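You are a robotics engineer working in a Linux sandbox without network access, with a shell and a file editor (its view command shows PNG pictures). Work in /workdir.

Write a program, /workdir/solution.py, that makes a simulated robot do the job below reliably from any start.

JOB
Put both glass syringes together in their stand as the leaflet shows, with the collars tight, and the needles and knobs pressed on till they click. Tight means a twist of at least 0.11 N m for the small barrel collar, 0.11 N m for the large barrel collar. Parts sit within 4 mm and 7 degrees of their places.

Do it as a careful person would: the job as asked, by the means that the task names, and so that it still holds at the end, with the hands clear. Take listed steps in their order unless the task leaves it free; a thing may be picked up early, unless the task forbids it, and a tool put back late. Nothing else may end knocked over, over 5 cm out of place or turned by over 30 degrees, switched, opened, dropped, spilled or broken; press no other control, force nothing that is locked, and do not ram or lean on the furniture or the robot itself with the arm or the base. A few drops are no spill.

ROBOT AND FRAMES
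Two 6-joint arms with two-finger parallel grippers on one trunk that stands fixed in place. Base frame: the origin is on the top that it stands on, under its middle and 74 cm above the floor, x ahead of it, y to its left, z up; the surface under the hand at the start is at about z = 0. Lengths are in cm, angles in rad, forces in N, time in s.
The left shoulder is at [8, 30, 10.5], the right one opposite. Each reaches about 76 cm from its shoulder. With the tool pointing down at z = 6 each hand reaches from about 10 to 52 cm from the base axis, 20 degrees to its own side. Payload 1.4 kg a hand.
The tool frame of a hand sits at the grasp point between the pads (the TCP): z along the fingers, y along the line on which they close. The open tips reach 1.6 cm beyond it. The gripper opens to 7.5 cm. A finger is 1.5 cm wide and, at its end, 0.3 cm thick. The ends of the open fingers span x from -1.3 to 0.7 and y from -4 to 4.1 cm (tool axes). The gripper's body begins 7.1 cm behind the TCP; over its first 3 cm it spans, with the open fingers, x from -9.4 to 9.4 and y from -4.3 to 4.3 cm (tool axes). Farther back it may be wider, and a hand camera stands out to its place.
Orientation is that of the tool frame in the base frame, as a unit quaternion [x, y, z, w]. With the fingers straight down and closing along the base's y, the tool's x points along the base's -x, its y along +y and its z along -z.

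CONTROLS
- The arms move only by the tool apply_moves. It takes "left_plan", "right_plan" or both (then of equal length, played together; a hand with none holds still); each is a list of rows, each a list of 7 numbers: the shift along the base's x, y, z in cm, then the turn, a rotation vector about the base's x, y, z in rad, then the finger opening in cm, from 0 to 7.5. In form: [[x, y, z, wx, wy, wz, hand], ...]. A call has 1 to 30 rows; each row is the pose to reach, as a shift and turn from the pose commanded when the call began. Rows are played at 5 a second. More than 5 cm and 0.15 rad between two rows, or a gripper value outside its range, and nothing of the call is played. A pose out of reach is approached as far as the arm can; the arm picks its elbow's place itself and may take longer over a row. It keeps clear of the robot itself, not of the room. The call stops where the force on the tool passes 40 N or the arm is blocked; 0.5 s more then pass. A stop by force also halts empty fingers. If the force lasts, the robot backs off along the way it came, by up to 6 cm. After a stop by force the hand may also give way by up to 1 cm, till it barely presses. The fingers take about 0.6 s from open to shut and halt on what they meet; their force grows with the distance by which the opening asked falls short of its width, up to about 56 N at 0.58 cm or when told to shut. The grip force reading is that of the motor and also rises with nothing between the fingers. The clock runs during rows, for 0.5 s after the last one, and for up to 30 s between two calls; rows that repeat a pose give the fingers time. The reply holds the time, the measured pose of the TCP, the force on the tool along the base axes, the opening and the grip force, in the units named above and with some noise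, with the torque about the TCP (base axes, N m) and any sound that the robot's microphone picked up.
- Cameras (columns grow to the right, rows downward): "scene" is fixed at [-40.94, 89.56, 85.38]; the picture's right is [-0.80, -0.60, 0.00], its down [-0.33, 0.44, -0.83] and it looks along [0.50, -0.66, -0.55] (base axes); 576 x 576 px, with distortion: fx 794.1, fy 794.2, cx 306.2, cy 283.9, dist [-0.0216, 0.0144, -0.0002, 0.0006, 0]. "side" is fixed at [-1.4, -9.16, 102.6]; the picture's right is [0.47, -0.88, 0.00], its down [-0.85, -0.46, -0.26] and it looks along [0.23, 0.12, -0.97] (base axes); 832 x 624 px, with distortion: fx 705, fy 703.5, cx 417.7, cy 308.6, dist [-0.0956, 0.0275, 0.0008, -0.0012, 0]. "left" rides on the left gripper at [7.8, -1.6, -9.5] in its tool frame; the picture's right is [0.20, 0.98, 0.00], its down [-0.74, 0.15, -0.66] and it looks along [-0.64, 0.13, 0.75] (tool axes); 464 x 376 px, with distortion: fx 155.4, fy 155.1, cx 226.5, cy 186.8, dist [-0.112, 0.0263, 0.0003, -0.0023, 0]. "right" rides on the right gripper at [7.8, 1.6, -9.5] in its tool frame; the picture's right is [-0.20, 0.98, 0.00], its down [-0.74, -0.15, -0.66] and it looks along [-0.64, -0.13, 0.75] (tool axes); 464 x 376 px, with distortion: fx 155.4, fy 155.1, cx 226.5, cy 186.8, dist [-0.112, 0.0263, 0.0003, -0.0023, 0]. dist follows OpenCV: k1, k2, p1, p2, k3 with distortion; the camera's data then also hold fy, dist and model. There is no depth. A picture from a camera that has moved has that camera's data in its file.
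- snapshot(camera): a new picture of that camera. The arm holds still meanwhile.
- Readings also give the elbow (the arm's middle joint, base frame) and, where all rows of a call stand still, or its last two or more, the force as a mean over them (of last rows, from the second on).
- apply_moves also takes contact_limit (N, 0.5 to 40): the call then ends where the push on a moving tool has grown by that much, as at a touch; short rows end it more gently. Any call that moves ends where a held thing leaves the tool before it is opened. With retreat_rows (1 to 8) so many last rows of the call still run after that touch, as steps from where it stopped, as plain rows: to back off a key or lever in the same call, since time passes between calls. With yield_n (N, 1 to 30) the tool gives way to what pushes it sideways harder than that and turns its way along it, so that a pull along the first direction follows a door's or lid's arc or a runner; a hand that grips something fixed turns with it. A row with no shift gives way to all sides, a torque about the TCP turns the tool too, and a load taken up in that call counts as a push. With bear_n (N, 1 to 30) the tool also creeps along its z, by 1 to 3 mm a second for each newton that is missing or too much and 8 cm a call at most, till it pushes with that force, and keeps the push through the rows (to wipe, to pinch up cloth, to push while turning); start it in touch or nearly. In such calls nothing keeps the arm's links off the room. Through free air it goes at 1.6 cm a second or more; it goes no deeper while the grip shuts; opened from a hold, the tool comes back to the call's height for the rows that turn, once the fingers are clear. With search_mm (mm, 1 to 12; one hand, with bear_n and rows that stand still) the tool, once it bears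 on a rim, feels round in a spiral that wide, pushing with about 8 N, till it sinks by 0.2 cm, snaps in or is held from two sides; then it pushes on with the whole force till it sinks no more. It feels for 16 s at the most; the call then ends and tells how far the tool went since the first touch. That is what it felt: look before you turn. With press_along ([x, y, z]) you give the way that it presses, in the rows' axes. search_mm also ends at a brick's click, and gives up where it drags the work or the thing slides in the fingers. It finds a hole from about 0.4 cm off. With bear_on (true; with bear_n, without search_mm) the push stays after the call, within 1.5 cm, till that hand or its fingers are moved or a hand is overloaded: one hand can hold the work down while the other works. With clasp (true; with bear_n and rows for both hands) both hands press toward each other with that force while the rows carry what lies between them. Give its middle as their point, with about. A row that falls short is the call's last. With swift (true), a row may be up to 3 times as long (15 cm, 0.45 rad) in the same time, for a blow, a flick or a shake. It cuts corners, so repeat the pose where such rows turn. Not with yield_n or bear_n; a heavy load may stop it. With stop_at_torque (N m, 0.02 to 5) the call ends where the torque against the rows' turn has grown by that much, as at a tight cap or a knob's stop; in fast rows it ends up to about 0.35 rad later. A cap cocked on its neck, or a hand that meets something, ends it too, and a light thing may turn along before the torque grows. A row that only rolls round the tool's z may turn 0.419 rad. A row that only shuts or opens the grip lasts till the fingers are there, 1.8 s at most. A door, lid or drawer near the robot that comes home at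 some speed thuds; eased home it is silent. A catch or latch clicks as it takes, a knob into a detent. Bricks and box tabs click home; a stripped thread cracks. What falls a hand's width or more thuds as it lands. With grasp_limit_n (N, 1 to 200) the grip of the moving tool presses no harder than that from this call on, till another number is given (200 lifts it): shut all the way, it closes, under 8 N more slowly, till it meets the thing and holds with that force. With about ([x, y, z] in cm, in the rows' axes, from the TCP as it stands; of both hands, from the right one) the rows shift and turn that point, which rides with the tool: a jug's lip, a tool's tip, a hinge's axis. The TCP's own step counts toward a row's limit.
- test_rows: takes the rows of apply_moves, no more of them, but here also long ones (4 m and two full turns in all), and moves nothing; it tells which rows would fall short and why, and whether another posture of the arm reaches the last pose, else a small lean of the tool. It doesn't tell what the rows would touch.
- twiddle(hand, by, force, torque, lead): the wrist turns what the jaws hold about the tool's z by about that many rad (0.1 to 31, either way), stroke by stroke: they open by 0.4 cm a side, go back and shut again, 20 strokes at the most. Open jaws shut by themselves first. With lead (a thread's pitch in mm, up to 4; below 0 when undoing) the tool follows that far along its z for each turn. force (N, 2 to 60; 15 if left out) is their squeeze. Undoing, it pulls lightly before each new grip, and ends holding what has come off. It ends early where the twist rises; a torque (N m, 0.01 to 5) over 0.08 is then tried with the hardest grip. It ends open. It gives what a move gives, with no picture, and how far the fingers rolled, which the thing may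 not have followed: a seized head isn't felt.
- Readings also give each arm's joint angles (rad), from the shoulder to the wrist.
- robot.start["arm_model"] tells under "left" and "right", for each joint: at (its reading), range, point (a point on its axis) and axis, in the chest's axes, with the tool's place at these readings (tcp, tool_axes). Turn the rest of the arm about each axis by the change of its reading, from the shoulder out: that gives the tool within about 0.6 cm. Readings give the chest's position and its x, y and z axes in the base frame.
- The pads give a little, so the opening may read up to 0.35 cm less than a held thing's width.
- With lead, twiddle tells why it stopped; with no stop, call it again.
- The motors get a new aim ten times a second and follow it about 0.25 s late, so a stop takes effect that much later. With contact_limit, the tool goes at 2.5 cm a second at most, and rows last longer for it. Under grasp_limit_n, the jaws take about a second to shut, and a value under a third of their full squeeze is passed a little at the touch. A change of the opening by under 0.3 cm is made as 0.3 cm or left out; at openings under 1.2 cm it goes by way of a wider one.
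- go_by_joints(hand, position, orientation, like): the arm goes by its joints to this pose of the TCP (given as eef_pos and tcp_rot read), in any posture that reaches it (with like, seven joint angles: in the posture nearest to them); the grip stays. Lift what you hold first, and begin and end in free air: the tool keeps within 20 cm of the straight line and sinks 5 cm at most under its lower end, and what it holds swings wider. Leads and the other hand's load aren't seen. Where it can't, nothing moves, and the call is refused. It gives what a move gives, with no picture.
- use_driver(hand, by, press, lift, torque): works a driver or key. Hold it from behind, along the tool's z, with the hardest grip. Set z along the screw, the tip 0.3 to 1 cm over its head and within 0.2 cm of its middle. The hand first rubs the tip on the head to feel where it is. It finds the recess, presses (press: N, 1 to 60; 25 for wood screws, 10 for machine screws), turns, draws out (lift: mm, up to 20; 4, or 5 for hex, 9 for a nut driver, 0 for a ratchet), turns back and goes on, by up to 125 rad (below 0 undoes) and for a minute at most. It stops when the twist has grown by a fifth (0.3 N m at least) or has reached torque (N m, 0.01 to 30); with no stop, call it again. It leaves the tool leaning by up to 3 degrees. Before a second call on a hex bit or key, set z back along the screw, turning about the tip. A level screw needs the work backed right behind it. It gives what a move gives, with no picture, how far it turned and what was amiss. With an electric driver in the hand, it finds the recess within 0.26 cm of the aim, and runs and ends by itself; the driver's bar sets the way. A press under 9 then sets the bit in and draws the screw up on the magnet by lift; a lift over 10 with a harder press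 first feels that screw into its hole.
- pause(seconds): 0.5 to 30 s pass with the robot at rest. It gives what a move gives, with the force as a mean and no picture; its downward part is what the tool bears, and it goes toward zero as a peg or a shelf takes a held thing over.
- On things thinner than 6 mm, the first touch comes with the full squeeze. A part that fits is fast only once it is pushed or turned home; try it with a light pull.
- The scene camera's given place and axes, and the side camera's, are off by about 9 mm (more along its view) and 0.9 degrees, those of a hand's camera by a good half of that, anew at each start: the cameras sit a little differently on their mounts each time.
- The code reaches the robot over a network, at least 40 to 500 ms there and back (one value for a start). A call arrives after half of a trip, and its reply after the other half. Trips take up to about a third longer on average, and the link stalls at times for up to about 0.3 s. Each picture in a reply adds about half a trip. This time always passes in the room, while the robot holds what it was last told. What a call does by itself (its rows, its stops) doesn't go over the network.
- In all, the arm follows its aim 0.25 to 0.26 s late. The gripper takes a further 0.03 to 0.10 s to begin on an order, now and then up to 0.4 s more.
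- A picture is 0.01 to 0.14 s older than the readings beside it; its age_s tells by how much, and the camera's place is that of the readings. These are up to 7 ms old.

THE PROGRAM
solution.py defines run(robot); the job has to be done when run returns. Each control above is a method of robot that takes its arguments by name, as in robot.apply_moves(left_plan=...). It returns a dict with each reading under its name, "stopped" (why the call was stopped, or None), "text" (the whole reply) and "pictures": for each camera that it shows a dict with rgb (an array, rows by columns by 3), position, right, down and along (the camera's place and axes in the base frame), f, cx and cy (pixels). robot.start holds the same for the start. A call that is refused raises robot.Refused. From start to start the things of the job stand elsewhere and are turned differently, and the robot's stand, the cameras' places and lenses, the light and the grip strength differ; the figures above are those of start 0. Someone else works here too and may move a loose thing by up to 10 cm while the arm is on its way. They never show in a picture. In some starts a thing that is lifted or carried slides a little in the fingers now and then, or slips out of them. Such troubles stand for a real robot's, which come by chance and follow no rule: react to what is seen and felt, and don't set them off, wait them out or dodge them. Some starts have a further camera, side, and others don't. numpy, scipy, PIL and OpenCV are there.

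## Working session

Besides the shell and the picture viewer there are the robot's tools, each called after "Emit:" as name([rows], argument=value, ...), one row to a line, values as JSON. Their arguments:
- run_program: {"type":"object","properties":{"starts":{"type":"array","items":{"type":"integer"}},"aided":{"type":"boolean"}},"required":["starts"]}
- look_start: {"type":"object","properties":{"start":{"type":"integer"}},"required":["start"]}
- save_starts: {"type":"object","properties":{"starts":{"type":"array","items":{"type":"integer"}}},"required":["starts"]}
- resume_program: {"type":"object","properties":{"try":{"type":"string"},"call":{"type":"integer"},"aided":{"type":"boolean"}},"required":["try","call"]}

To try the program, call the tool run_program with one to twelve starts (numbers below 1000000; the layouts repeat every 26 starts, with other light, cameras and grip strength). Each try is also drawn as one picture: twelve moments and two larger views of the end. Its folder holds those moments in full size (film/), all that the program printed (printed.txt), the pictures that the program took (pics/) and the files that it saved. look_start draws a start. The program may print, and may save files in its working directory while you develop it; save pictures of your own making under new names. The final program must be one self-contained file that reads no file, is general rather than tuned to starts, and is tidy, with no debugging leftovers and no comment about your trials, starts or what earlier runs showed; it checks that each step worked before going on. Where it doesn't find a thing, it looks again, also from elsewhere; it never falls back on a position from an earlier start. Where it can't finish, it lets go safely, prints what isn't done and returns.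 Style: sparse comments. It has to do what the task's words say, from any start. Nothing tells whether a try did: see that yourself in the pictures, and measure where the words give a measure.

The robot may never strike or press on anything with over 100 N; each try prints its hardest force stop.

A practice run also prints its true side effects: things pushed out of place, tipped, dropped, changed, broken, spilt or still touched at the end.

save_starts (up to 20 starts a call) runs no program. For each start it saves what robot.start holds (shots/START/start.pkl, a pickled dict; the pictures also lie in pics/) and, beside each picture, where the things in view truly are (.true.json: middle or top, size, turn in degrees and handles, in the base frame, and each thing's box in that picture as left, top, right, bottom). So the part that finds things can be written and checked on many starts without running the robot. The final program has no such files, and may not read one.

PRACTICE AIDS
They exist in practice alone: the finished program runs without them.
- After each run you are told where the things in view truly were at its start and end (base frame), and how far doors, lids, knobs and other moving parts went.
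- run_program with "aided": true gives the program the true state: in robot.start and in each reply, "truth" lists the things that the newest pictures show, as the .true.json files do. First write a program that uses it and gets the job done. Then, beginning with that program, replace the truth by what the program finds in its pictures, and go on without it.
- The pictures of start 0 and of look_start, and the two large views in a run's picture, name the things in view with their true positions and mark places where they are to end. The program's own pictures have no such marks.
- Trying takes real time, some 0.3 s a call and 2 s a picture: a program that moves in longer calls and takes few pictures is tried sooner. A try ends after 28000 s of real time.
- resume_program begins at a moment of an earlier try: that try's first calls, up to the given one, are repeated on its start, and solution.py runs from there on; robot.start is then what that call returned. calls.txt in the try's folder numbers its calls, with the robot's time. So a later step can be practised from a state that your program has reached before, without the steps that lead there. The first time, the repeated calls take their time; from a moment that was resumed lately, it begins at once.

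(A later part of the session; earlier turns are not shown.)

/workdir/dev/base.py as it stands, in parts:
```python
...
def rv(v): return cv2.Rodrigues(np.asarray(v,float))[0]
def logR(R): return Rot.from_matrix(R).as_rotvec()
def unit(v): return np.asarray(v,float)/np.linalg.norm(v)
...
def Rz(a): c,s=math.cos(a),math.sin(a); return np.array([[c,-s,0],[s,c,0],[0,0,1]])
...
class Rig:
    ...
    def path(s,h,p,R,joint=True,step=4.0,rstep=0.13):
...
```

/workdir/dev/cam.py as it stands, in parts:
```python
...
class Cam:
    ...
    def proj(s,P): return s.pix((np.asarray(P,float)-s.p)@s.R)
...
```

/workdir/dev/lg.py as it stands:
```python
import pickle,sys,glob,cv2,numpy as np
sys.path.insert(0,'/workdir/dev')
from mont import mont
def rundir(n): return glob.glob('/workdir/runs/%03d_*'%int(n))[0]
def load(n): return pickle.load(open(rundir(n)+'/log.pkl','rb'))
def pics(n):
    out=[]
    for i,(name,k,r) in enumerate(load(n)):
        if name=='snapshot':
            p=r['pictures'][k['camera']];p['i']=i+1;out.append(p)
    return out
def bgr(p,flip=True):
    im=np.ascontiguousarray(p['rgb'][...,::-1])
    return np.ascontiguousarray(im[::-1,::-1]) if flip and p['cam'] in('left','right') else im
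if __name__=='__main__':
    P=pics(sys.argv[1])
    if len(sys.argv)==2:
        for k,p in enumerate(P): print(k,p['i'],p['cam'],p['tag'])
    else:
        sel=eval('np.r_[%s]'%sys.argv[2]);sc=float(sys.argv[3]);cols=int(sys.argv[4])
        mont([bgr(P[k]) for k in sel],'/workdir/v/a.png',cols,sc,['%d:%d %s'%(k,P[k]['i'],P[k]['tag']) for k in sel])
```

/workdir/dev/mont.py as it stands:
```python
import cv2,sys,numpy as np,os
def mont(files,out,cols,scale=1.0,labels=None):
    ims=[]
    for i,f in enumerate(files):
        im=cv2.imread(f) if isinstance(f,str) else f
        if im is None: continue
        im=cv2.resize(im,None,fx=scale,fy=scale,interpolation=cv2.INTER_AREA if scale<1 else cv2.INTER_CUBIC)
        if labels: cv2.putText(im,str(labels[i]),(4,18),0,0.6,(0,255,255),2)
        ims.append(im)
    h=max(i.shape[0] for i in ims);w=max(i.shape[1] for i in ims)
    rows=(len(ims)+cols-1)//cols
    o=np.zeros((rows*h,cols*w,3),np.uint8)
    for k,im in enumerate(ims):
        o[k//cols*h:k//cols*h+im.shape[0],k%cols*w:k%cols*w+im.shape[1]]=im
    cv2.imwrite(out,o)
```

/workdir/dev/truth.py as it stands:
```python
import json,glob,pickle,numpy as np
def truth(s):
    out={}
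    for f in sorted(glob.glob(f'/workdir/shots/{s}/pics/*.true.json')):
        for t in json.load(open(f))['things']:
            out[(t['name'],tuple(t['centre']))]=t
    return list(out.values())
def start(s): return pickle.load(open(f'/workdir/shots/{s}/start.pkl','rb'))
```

View /workdir/v/a.png

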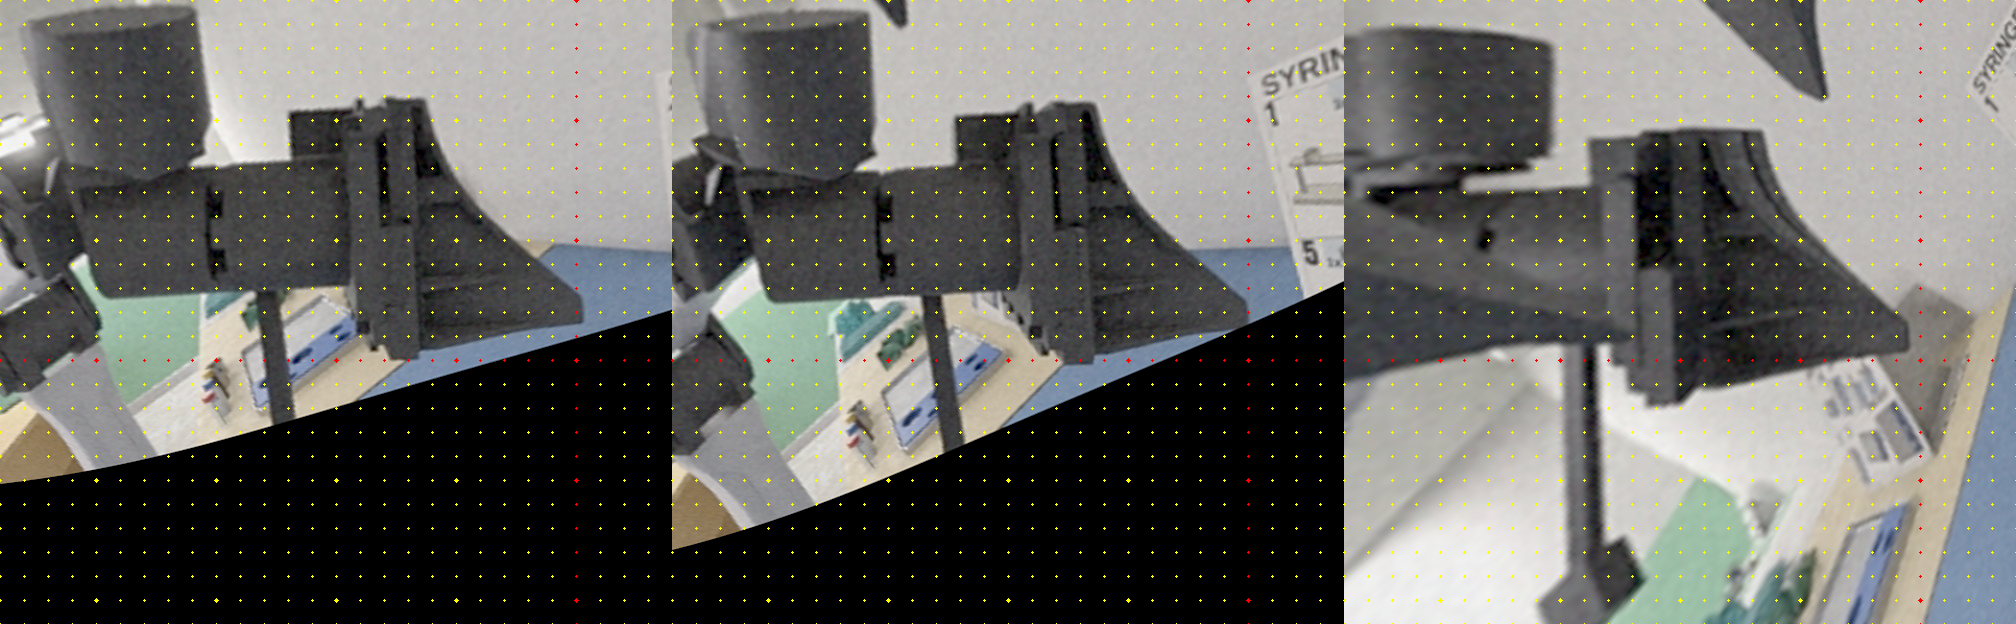

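```bash
cd /workdir; python3 -c "
import sys;sys.path.insert(0,'dev')
from lg import *
from cam import *
from truth import *
ims=[]
# own-camera view of the fingers with nominal tool-frame marks
P=pics(5)+pics(6)
for k in (0,4,1,27):
    p=P[k];c=Cam(p);st=p['state'];h=p['cam'];o=np.array(st[h+'_eef_pos']);R=Rot.from_quat(st[h+'_tcp_rot']).as_matrix();w=st[h+'_opening']
    print(h,w,R.T@(c.p-o))
    im=cv2.resize(bgr(p,False),None,fx=4,fy=4,interpolation=cv2.INTER_CUBIC);im=(255*(im/255.)**.6).astype(np.uint8)
    for s in(-1,1):
        for x,z,col in((0,0,(0,0,255)),(0.2,1.6,(0,255,0)),(-0.8,1.6,(255,0,0)),(0.7,1.6,(0,255,255))):
            u=c.proj(o+R@[x,s*w/2,z]);cv2.circle(im,tuple(np.round((u+.5)*4-.5).astype(int)),2,col,-1)
    ims.append(im[560:1100,560:1260])
mont(ims,'v/a.png',2)
"
```

```text
left 7.5 [ 7.774 -1.664 -9.454]
left 0.0 [ 7.793 -1.649 -9.433]
right 7.5 [ 7.647  1.671 -9.488]
right 0.0 [ 7.634  1.611 -9.342]
```

View /workdir/v/a.png

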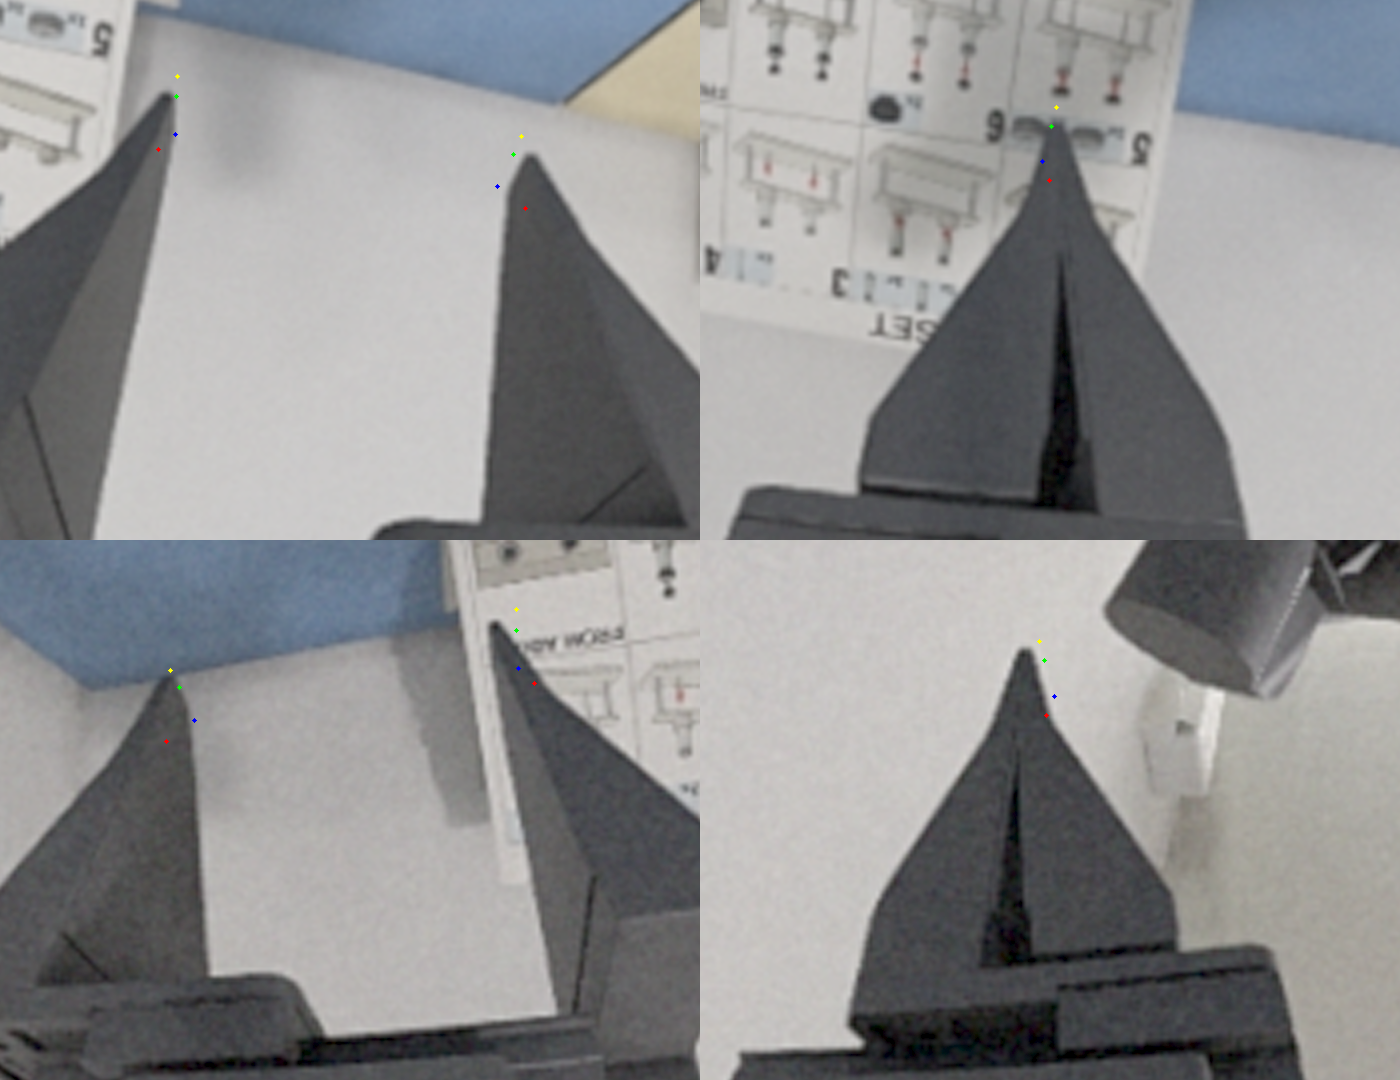

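```bash
cd /workdir; cat > dev/edge.py <<'E'
from cam import *
# solids: ('box',x,y,z0,z1,hx,hy,yaw) / ('cyl',x,y,z0,z1,r) / ('hole',x,y,z,r)
def place(solids,x,y,yaw):
    c,s=math.cos(yaw),math.sin(yaw);o=[]
    for k in solids:
        t=(k[0],x+c*k[1]-s*k[2],y+s*k[1]+c*k[2])+tuple(k[3:])
        o.append(t[:7]+(t[7]+yaw,) if k[0]=='box' else t)
    return o
def outline(solids,eye,ds=0.5,ref=None):
    P=[];T=[];ok=[]
    def line(a,b,vis,n):
        t=(np.arange(n)+.5)/n;P.append(a+np.outer(t,b-a));T.append(np.tile(unit(b-a),(n,1)));ok.append(np.full(n,vis))
    def circle(x,y,z,r,n,vis):
        a=np.arange(n)*2*np.pi/n;N=np.c_[np.cos(a),np.sin(a),0*a]
        p=N*r+[x,y,z];P.append(p);T.append(np.c_[-N[:,1],N[:,0],0*a]);ok.append(vis|(((eye-p)*N).sum(1)>0))
    for i,k in enumerate(solids):
        kr=k if ref is None else ref[i]
        if k[0]=='box':
            A=Rz(k[7]);c=np.array([k[1],k[2],(k[3]+k[4])/2]);h=np.array([k[5],k[6],(k[4]-k[3])/2]);e=A.T@(eye-c)
            hr=np.array([kr[5],kr[6],(kr[4]-kr[3])/2])
            for a in range(3):
                b,d=(a+1)%3,(a+2)%3
                for sb in(-1,1):
                    for sd in(-1,1):
                        v=np.zeros(3);v[b]=sb*h[b];v[d]=sd*h[d];u=np.zeros(3);u[a]=max(h[a]-.2,.01)
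                        line(c+A@(v-u),c+A@(v+u),sb*e[b]>h[b] or sd*e[d]>h[d],max(1,int(2*hr[a]/ds)))
        elif k[0]=='cyl':
            _,x,y,z0,z1,r=k;d=eye[:2]-[x,y];L=np.linalg.norm(d);n=max(12,int(2*np.pi*kr[5]/ds*1.5))
            for sg in(-1,1):
                a=math.atan2(d[1],d[0])+sg*math.acos(min(1,r/L));p=np.array([x+r*math.cos(a),y+r*math.sin(a),0])
                line(p+Z*z0,p+Z*z1,L>r,max(2,int((kr[4]-kr[3])/ds*1.5)))
            circle(x,y,z1,r,n,eye[2]>z1);circle(x,y,z0,r,n,eye[2]<z0)
        else:
            _,x,y,z,r=k;circle(x,y,z,r,max(12,int(2*np.pi*kr[4]/ds*1.5)),True);ok[-1]&=eye[2]>z
    return np.vstack(P),np.vstack(T),np.concatenate(ok)
def hidden(P,eye,solids,eps=0.04):
    d=eye-P;hid=np.zeros(len(P),bool);dz=np.where(abs(d[:,2])<1e-9,1e-9,d[:,2])
    for k in solids:
        if k[0]=='hole': continue
        a,b=(k[3]+eps-P[:,2])/dz,(k[4]-eps-P[:,2])/dz;t0=np.maximum(np.minimum(a,b),0);t1=np.minimum(np.maximum(a,b),1)
        o=P[:,:2]-k[1:3]
        if k[0]=='box':
            A=Rz(k[7])[:2,:2];o=o@A;e=d[:,:2]@A;e=np.where(abs(e)<1e-9,1e-9,e);h=np.array(k[5:7])-eps
            a,b=(-h-o)/e,(h-o)/e;t0=np.maximum(t0,np.minimum(a,b).max(1));t1=np.minimum(t1,np.maximum(a,b).min(1))
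        else:
            e=d[:,:2];A=(e*e).sum(1)+1e-12;B=(o*e).sum(1);q=B*B-A*((o*o).sum(1)-(k[5]-eps)**2);s=np.sqrt(np.maximum(q,0))
            t0=np.maximum(t0,(-B-s)/A);t1=np.minimum(t1,(-B+s)/A)
        hid|=t1>t0
    return hid
def prep(c):
    if not hasattr(c,'im'):
        im=cv2.GaussianBlur(c.rgb.astype(np.float32),(0,0),0.6);c.im=im
    return c.im
def profile(c,uv,n,R,step=0.5):
    im=prep(c);off=np.arange(-R-1,R+1.01,step);t=np.c_[-n[:,1],n[:,0]];S=0
    for k in(-1,0,1):
        m=(uv[:,None]+k*t[:,None]+off[None,:,None]*n[:,None]).astype(np.float32)
        S=S+cv2.remap(im,m[...,0],m[...,1],cv2.INTER_CUBIC,borderMode=cv2.BORDER_REPLICATE)/3
    return off,S
def peaks(c,uv,n,R,K=4):
    off,S=profile(c,uv,n,R)
    G=S[:,2:]-S[:,:-2];G=np.sqrt((G*G).mean(2)+2*G.var(2));off=off[1:-1]
    a,b,d=G[:,:-2],G[:,1:-1],G[:,2:];pk=(b>a)&(b>=d)
    pos=off[1:-1]+0.25*(a-d)/np.minimum(a-2*b+d,-1e-6)
    st=np.where(pk,b,0);idx=np.argsort(-st,1)[:,:K]
    return np.take_along_axis(pos,idx,1),np.take_along_axis(st,idx,1)
def normals(c,P,T):
    uv=c.proj(P);t=c.proj(P+0.02*T)-uv;t/=np.linalg.norm(t,axis=1,keepdims=True)+1e-9
    return uv,np.c_[-t[:,1],t[:,0]]
def inview(c,P,uv,m=4):
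    X=(P-c.p)@c.R
    return (X[:,2]>1)&(X[:,2]>0.4*np.linalg.norm(X,axis=1))&(uv[:,0]>m)&(uv[:,0]<c.w-m)&(uv[:,1]>m)&(uv[:,1]<c.h-m)
def draw(c,P,sc=3,col=(0,0,255),im=None,gam=1):
    if im is None: im=cv2.resize((255*(c.rgb[...,::-1]/255.)**gam).astype(np.uint8),None,fx=sc,fy=sc,interpolation=cv2.INTER_CUBIC)
    for u in c.proj(P): cv2.circle(im,tuple(np.round(((u+.5)*sc-.5)*8).astype(int).tolist()),7,col,-1,cv2.LINE_AA,3)
    return im
E
cat > dev/fit1.py <<'E'
import sys;sys.path.insert(0,'/workdir/dev')
from lg import *
from edge import *
from truth import truth
G=dict(bx=11,by=5,bz=1.2,tx=10.5,ty=2,t0=9.3,t1=9.8,px=9,pr=.6,sx=5,r1=1.55,r2=1.75,h1=1.05,h2=1.25,k1=1.1,k2=1.3)
def stand(G):
    return [('box',0,0,0,G['bz'],G['bx'],G['by'],0),('box',0,0,G['t0'],G['t1'],G['tx'],G['ty'],0),('cyl',G['px'],0,G['bz'],G['t0'],G['pr']),('cyl',-G['px'],0,G['bz'],G['t0'],G['pr']),
     ('cyl',-G['sx'],0,G['t1'],11.8,G['r1']),('cyl',G['sx'],0,G['t1'],11.8,G['r2']),('hole',-G['sx'],0,11.8,G['h1']),('hole',G['sx'],0,11.8,G['h2'])]
def scene(G,T):
    S=[]
    for t in T:
        x,y=t['centre'][:2];a=t['yaw']*D
        if 'stand' in t['name']: S+=place(stand(G),x,y,a)
        if 'block' in t['name']: S+=place([('box',0,0,0,t['size'][2],t['size'][0]/2,t['size'][1]/2,0)],x,y,a)
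    return S
def gmask(c):
    g=cv2.GaussianBlur(c.rgb.max(2),(0,0),1)<62
    n,l=cv2.connectedComponents(g.astype(np.uint8));m=(l==l[-3,c.w//2])&g
    return cv2.dilate(m.astype(np.uint8),np.ones((7,7)))>0
def moved(c,d):
    import copy;o=copy.copy(c);o.p=c.p+d[:3];o.R=rv(d[3:])@c.R;return o
def samples(c,S):
    P,T,ok=outline(S,c.p);ok&=~hidden(P,c.p,S);uv,n=normals(c,P,T);ok&=inview(c,P,uv)
    i=np.clip(uv.round().astype(int),0,[c.w-1,c.h-1]);ok&=~c.mask[i[:,1],i[:,0]]
    return P[ok],uv[ok],n[ok],ok
def assign(pos,st,r,sig):
    w=np.minimum(st,25)/25*(st>3)*np.exp(-.5*((pos-r[:,None])/sig)**2);s=w.sum(1)
    return (w*pos).sum(1)/(s+1e-9),s/(s+0.15)
def fit(c,S):
    prep(c);c0=c
    P,uv,n,_=samples(c,S)
    gx=cv2.Sobel(cv2.GaussianBlur(c.im,(0,0),1.2),-1,1,0)/8;gy=cv2.Sobel(cv2.GaussianBlur(c.im,(0,0),1.2),-1,0,1)/8
    best=(-1,)
    for a in np.arange(-7,7.1,1):
      for b in np.arange(-7,7.1,1):
       for e in (-4,-2,0,2,4):
        d=np.r_[0,0,0,c.R@[a*D,b*D,e*D]];u=np.clip(moved(c,d).proj(P).round().astype(int),0,[c.w-1,c.h-1])
        g=gx[u[:,1],u[:,0]]*n[:,:1]+gy[u[:,1],u[:,0]]*n[:,1:];s=np.minimum(np.abs(g).mean(1),10).sum()
        if s>best[0]: best=(s,d)
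    c=moved(c,best[1])
    for R,sigs in((10,(5,4,3,2.5)),(6,(2.5,2,1.5,1.2)),(3,(1,.8,.7,.7))):
        P,uv,n,_=samples(c,S);pos,st=peaks(c,uv,n,R)
        J=np.array([((moved(c,e*1e-3).proj(P)-uv)*n).sum(1)*1e3 for e in np.eye(6)]).T;d=np.zeros(6)
        for sig in np.repeat(sigs,3):
            y,w=assign(pos,st,J@d,sig);d=np.linalg.solve(J.T@(J*w[:,None])+np.diag([1,1,1,100,100,100])*sig**2,J.T@(w*y))
        c=moved(c,d)
    c.q=w.mean();c.rms=math.sqrt((w*(y-J@d)**2).sum()/w.sum())
    return c
if __name__=='__main__':
    T=truth(4);S=scene(G,T);ims=[];out=[]
    for p in pics(5)+pics(6):
        if p['tag']!='stand': continue
        c0=Cam(p);c0.mask=gmask(c0);c=fit(c0,S);out.append(c)
        print(p['cam'],p['i'],c.p-c0.p,logR(c.R@c0.R.T)/D,'%.2f %.2f'%(c.q,c.rms))
        ims.append(draw(c,samples(c,S)[0])[::-1,::-1])
    pickle.dump(out,open('v/cams.pkl','wb'))
    mont([ims[i][300:] for i in(1,3,5,8)],'v/a.png',2,.7)
E
python3 dev/fit1.py
```

```text
left 19 [-1.138 -1.676 -1.434] [-0.75  -1.452  2.049] 0.61 0.59
left 21 [-1.509 -0.911 -0.857] [-1.456 -1.295  1.987] 0.57 0.63
left 23 [-0.674 -1.196 -0.165] [-2.359  0.445  1.337] 0.63 0.48
left 25 [-0.891 -1.167 -0.069] [-1.505  0.066  0.814] 0.57 0.57
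right 24 [-0.732 -1.619  0.056] [-0.694  2.072  0.176] 0.70 0.51
right 26 [-1.393 -0.459  0.203] [-1.875  2.062 -1.31 ] 0.62 0.52
right 28 [-0.569 -1.141  0.031] [-1.609  1.924  0.708] 0.60 0.52
right 30 [ 0.362 -0.748 -0.329] [-1.735  2.085  1.936] 0.56 0.63
right 32 [-0.552 -1.767 -0.597] [-1.581  1.834  0.909] 0.64 0.54
right 34 [-0.516 -1.173  0.023] [-1.705  1.807  0.085] 0.63 0.53
right 36 [-0.49  -1.53   0.867] [-1.154  1.827 -0.123] 0.68 0.50
right 38 [-0.326 -1.604  0.827] [-1.308  1.859 -0.026] 0.67 0.52
```

View /workdir/v/a.png

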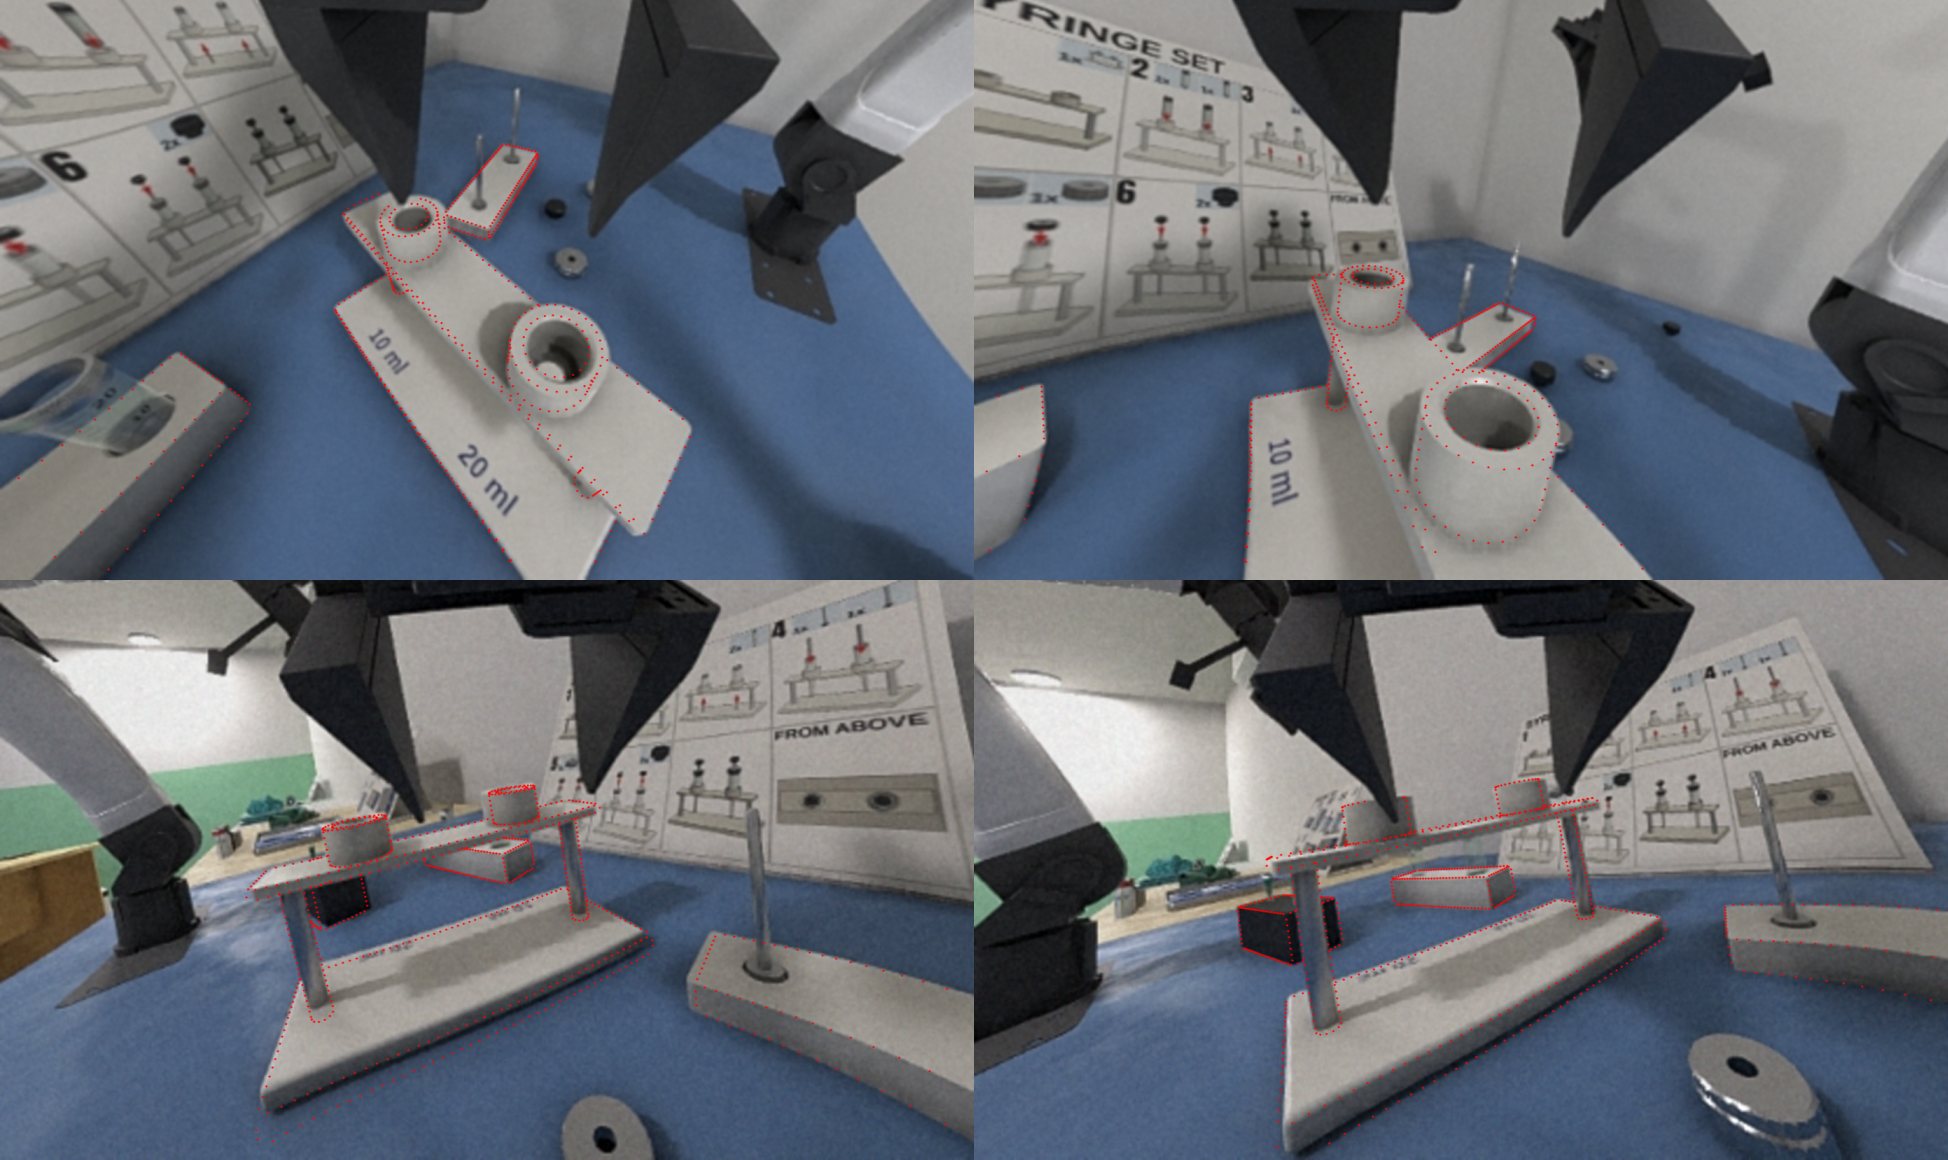

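```bash
cd /workdir; cat > dev/fit2.py <<'E'
from fit1 import *
T=truth(4);names=['bx','by','bz','tx','ty','t0','t1','px','pr','sx','r1','r2','h1','h2']
objs=[t for t in T if 'stand' in t['name'] or 'block' in t['name']]
def build(v):
    g=dict(zip(names,v));T2=[]
    for i,t in enumerate(objs):
        d=v[len(names)+3*i:][:3];T2.append(dict(t,centre=[t['centre'][0]+d[0],t['centre'][1]+d[1]],yaw=t['yaw']+d[2]))
    return scene(g,T2)
v0=np.r_[[G[n] for n in names],np.zeros(3*len(objs))];v=v0.copy()
sd=np.r_[[.02,.02],np.full(len(names)-2,.3),np.tile([.04,.04,.3],len(objs))]
cams=pickle.load(open('v/cams.pkl','rb'));c0s=[Cam(p) for p in pics(5)+pics(6) if p['tag']=='stand']
for i,(c,c0) in enumerate(zip(cams,c0s)):
    d=np.r_[-.55,-1.5,.2,np.array([-1.5,1.85,.1])*D] if i>3 else np.r_[-.8,-1.2,-.1,np.array([-1.8,.2,1])*D]
    o=moved(c0,d);c.p=o.p;c.R=o.R
for it,(R,sig) in enumerate([(10,4),(10,3),(8,2.5),(6,2),(6,1.5),(5,1.5),(4,1.2),(4,1),(3,1),(3,.8),(3,.7),(3,.7),(3,.7)]):
    S=build(v);nv=len(v);N=nv+6*len(cams);data=[]
    Sd=[build(v+e*1e-3) for e in np.eye(nv)]
    for i,c in enumerate(cams):
        P,uv,n,ok=samples(c,S);pos,st=peaks(c,uv,n,R);J=np.zeros((len(P),N))
        J[:,nv+6*i:nv+6*i+6]=np.array([((moved(c,e*1e-3).proj(P)-uv)*n).sum(1)*1e3 for e in np.eye(6)]).T
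        J[:,:nv]=np.array([((c.proj(outline(s,c.p,ref=S)[0][ok])-uv)*n).sum(1)*1e3 for s in Sd]).T
        data.append((J,pos,st))
    J,pos,st=[np.vstack(x) for x in zip(*data)];d=np.zeros(N)
    pr=np.r_[1/sd**2,np.tile([1,1,1,100,100,100],len(cams))]*sig**2*4
    for k in range(5):
        y,w=assign(pos,st,J@d,sig);b=J.T@(w*y);b[:nv]+=pr[:nv]*(v0-v);d=np.linalg.solve(J.T@(J*w[:,None])+np.diag(pr),b)
    v=v+d[:nv];cams=[moved(c,d[nv+6*i:nv+6*i+6]) for i,c in enumerate(cams)]
    print(it,w.mean().round(2),dict(zip(names,v.round(2).tolist())))
print(v[len(names):])
for c,c0 in zip(cams,c0s): print(c.p-c0.p,logR(c.R@c0.R.T)/D)
S=build(v);ims=[draw(c,samples(c,S)[0])[::-1,::-1] for c in cams]
mont([ims[i][400:,100:1300] for i in(1,3,5,11)],'v/a.png',2,.8)
E
python3 dev/fit2.py
```

```text
0 0.86 {'bx': 11.0, 'by': 5.0, 'bz': 0.95, 'tx': 10.55, 'ty': 2.22, 't0': 9.26, 't1': 9.39, 'px': 9.22, 'pr': 0.41, 'sx': 5.05, 'r1': 1.68, 'r2': 1.79, 'h1': 1.06, 'h2': 1.26}
1 0.85 {'bx': 11.0, 'by': 5.0, 'bz': 1.1, 'tx': 10.63, 'ty': 2.27, 't0': 9.26, 't1': 9.33, 'px': 9.25, 'pr': 0.48, 'sx': 5.05, 'r1': 1.8, 'r2': 1.87, 'h1': 1.11, 'h2': 1.3}
2 0.85 {'bx': 11.0, 'by': 4.99, 'bz': 1.18, 'tx': 10.61, 'ty': 2.26, 't0': 9.3, 't1': 9.41, 'px': 9.26, 'pr': 0.52, 'sx': 5.05, 'r1': 1.85, 'r2': 1.9, 'h1': 1.08, 'h2': 1.28}
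3 0.83 {'bx': 11.0, 'by': 4.99, 'bz': 1.21, 'tx': 10.56, 'ty': 2.27, 't0': 9.46, 't1': 9.51, 'px': 9.25, 'pr': 0.54, 'sx': 5.03, 'r1': 1.9, 'r2': 1.91, 'h1': 1.05, 'h2': 1.27}
4 0.81 {'bx': 10.99, 'by': 4.99, 'bz': 1.25, 'tx': 10.52, 'ty': 2.28, 't0': 9.63, 't1': 9.59, 'px': 9.24, 'pr': 0.56, 'sx': 5.01, 'r1': 1.9, 'r2': 1.9, 'h1': 1.04, 'h2': 1.25}
5 0.81 {'bx': 10.99, 'by': 4.99, 'bz': 1.26, 'tx': 10.48, 'ty': 2.28, 't0': 9.62, 't1': 9.62, 'px': 9.23, 'pr': 0.56, 'sx': 5.01, 'r1': 1.9, 'r2': 1.91, 'h1': 1.04, 'h2': 1.25}
6 0.8 {'bx': 10.99, 'by': 4.99, 'bz': 1.28, 'tx': 10.5, 'ty': 2.27, 't0': 9.63, 't1': 9.63, 'px': 9.22, 'pr': 0.57, 'sx': 5.0, 'r1': 1.9, 'r2': 1.91, 'h1': 1.04, 'h2': 1.25}
7 0.79 {'bx': 10.98, 'by': 5.0, 'bz': 1.3, 'tx': 10.49, 'ty': 2.27, 't0': 9.63, 't1': 9.63, 'px': 9.21, 'pr': 0.57, 'sx': 5.0, 'r1': 1.9, 'r2': 1.91, 'h1': 1.03, 'h2': 1.24}
8 0.79 {'bx': 10.98, 'by': 5.0, 'bz': 1.3, 'tx': 10.49, 'ty': 2.27, 't0': 9.64, 't1': 9.63, 'px': 9.21, 'pr': 0.57, 'sx': 5.0, 'r1': 1.9, 'r2': 1.91, 'h1': 1.03, 'h2': 1.24}
9 0.77 {'bx': 10.98, 'by': 5.0, 'bz': 1.31, 'tx': 10.5, 'ty': 2.27, 't0': 9.63, 't1': 9.63, 'px': 9.21, 'pr': 0.58, 'sx': 5.0, 'r1': 1.9, 'r2': 1.91, 'h1': 1.03, 'h2': 1.24}
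10 0.76 {'bx': 10.98, 'by': 5.0, 'bz': 1.31, 'tx': 10.5, 'ty': 2.27, 't0': 9.63, 't1': 9.63, 'px': 9.21, 'pr': 0.58, 'sx': 5.0, 'r1': 1.9, 'r2': 1.91, 'h1': 1.03, 'h2': 1.24}
11 0.76 {'bx': 10.98, 'by': 5.0, 'bz': 1.31, 'tx': 10.5, 'ty': 2.27, 't0': 9.63, 't1': 9.63, 'px': 9.21, 'pr': 0.58, 'sx': 5.0, 'r1': 1.9, 'r2': 1.91, 'h1': 1.03, 'h2': 1.24}
12 0.76 {'bx': 10.98, 'by': 5.0, 'bz': 1.31, 'tx': 10.5, 'ty': 2.27, 't0': 9.63, 't1': 9.63, 'px': 9.21, 'pr': 0.58, 'sx': 5.0, 'r1': 1.9, 'r2': 1.91, 'h1': 1.03, 'h2': 1.24}
[-0.014 -0.001 -0.002  0.014 -0.022  0.284  0.014  0.01  -0.34  -0.014  0.013 -0.158]
[-0.969 -0.956 -0.374] [-1.981  0.048  1.664]
[-1.135 -0.797 -0.574] [-1.645 -0.333  1.873]
[-0.816 -1.059 -0.094] [-2.532  0.353  1.228]
[-1.029 -1.129  0.092] [-1.532  0.027  0.779]
[-0.944 -1.583  0.18 ] [-0.828  1.882  0.027]
[-1.035 -1.533 -0.142] [-0.953  1.869  0.369]
[-0.881 -1.64  -0.482] [-0.669  1.947  0.401]
[-0.907 -1.245  0.676] [-3.086  2.48   0.129]
[-0.889 -1.593 -0.597] [-1.746  1.502  0.378]
[-0.689 -1.962 -0.141] [-1.14   1.773  0.244]
[-0.548 -1.569  0.856] [-1.097  1.73  -0.061]
[-0.436 -1.649  0.845] [-1.265  1.729  0.007]
```

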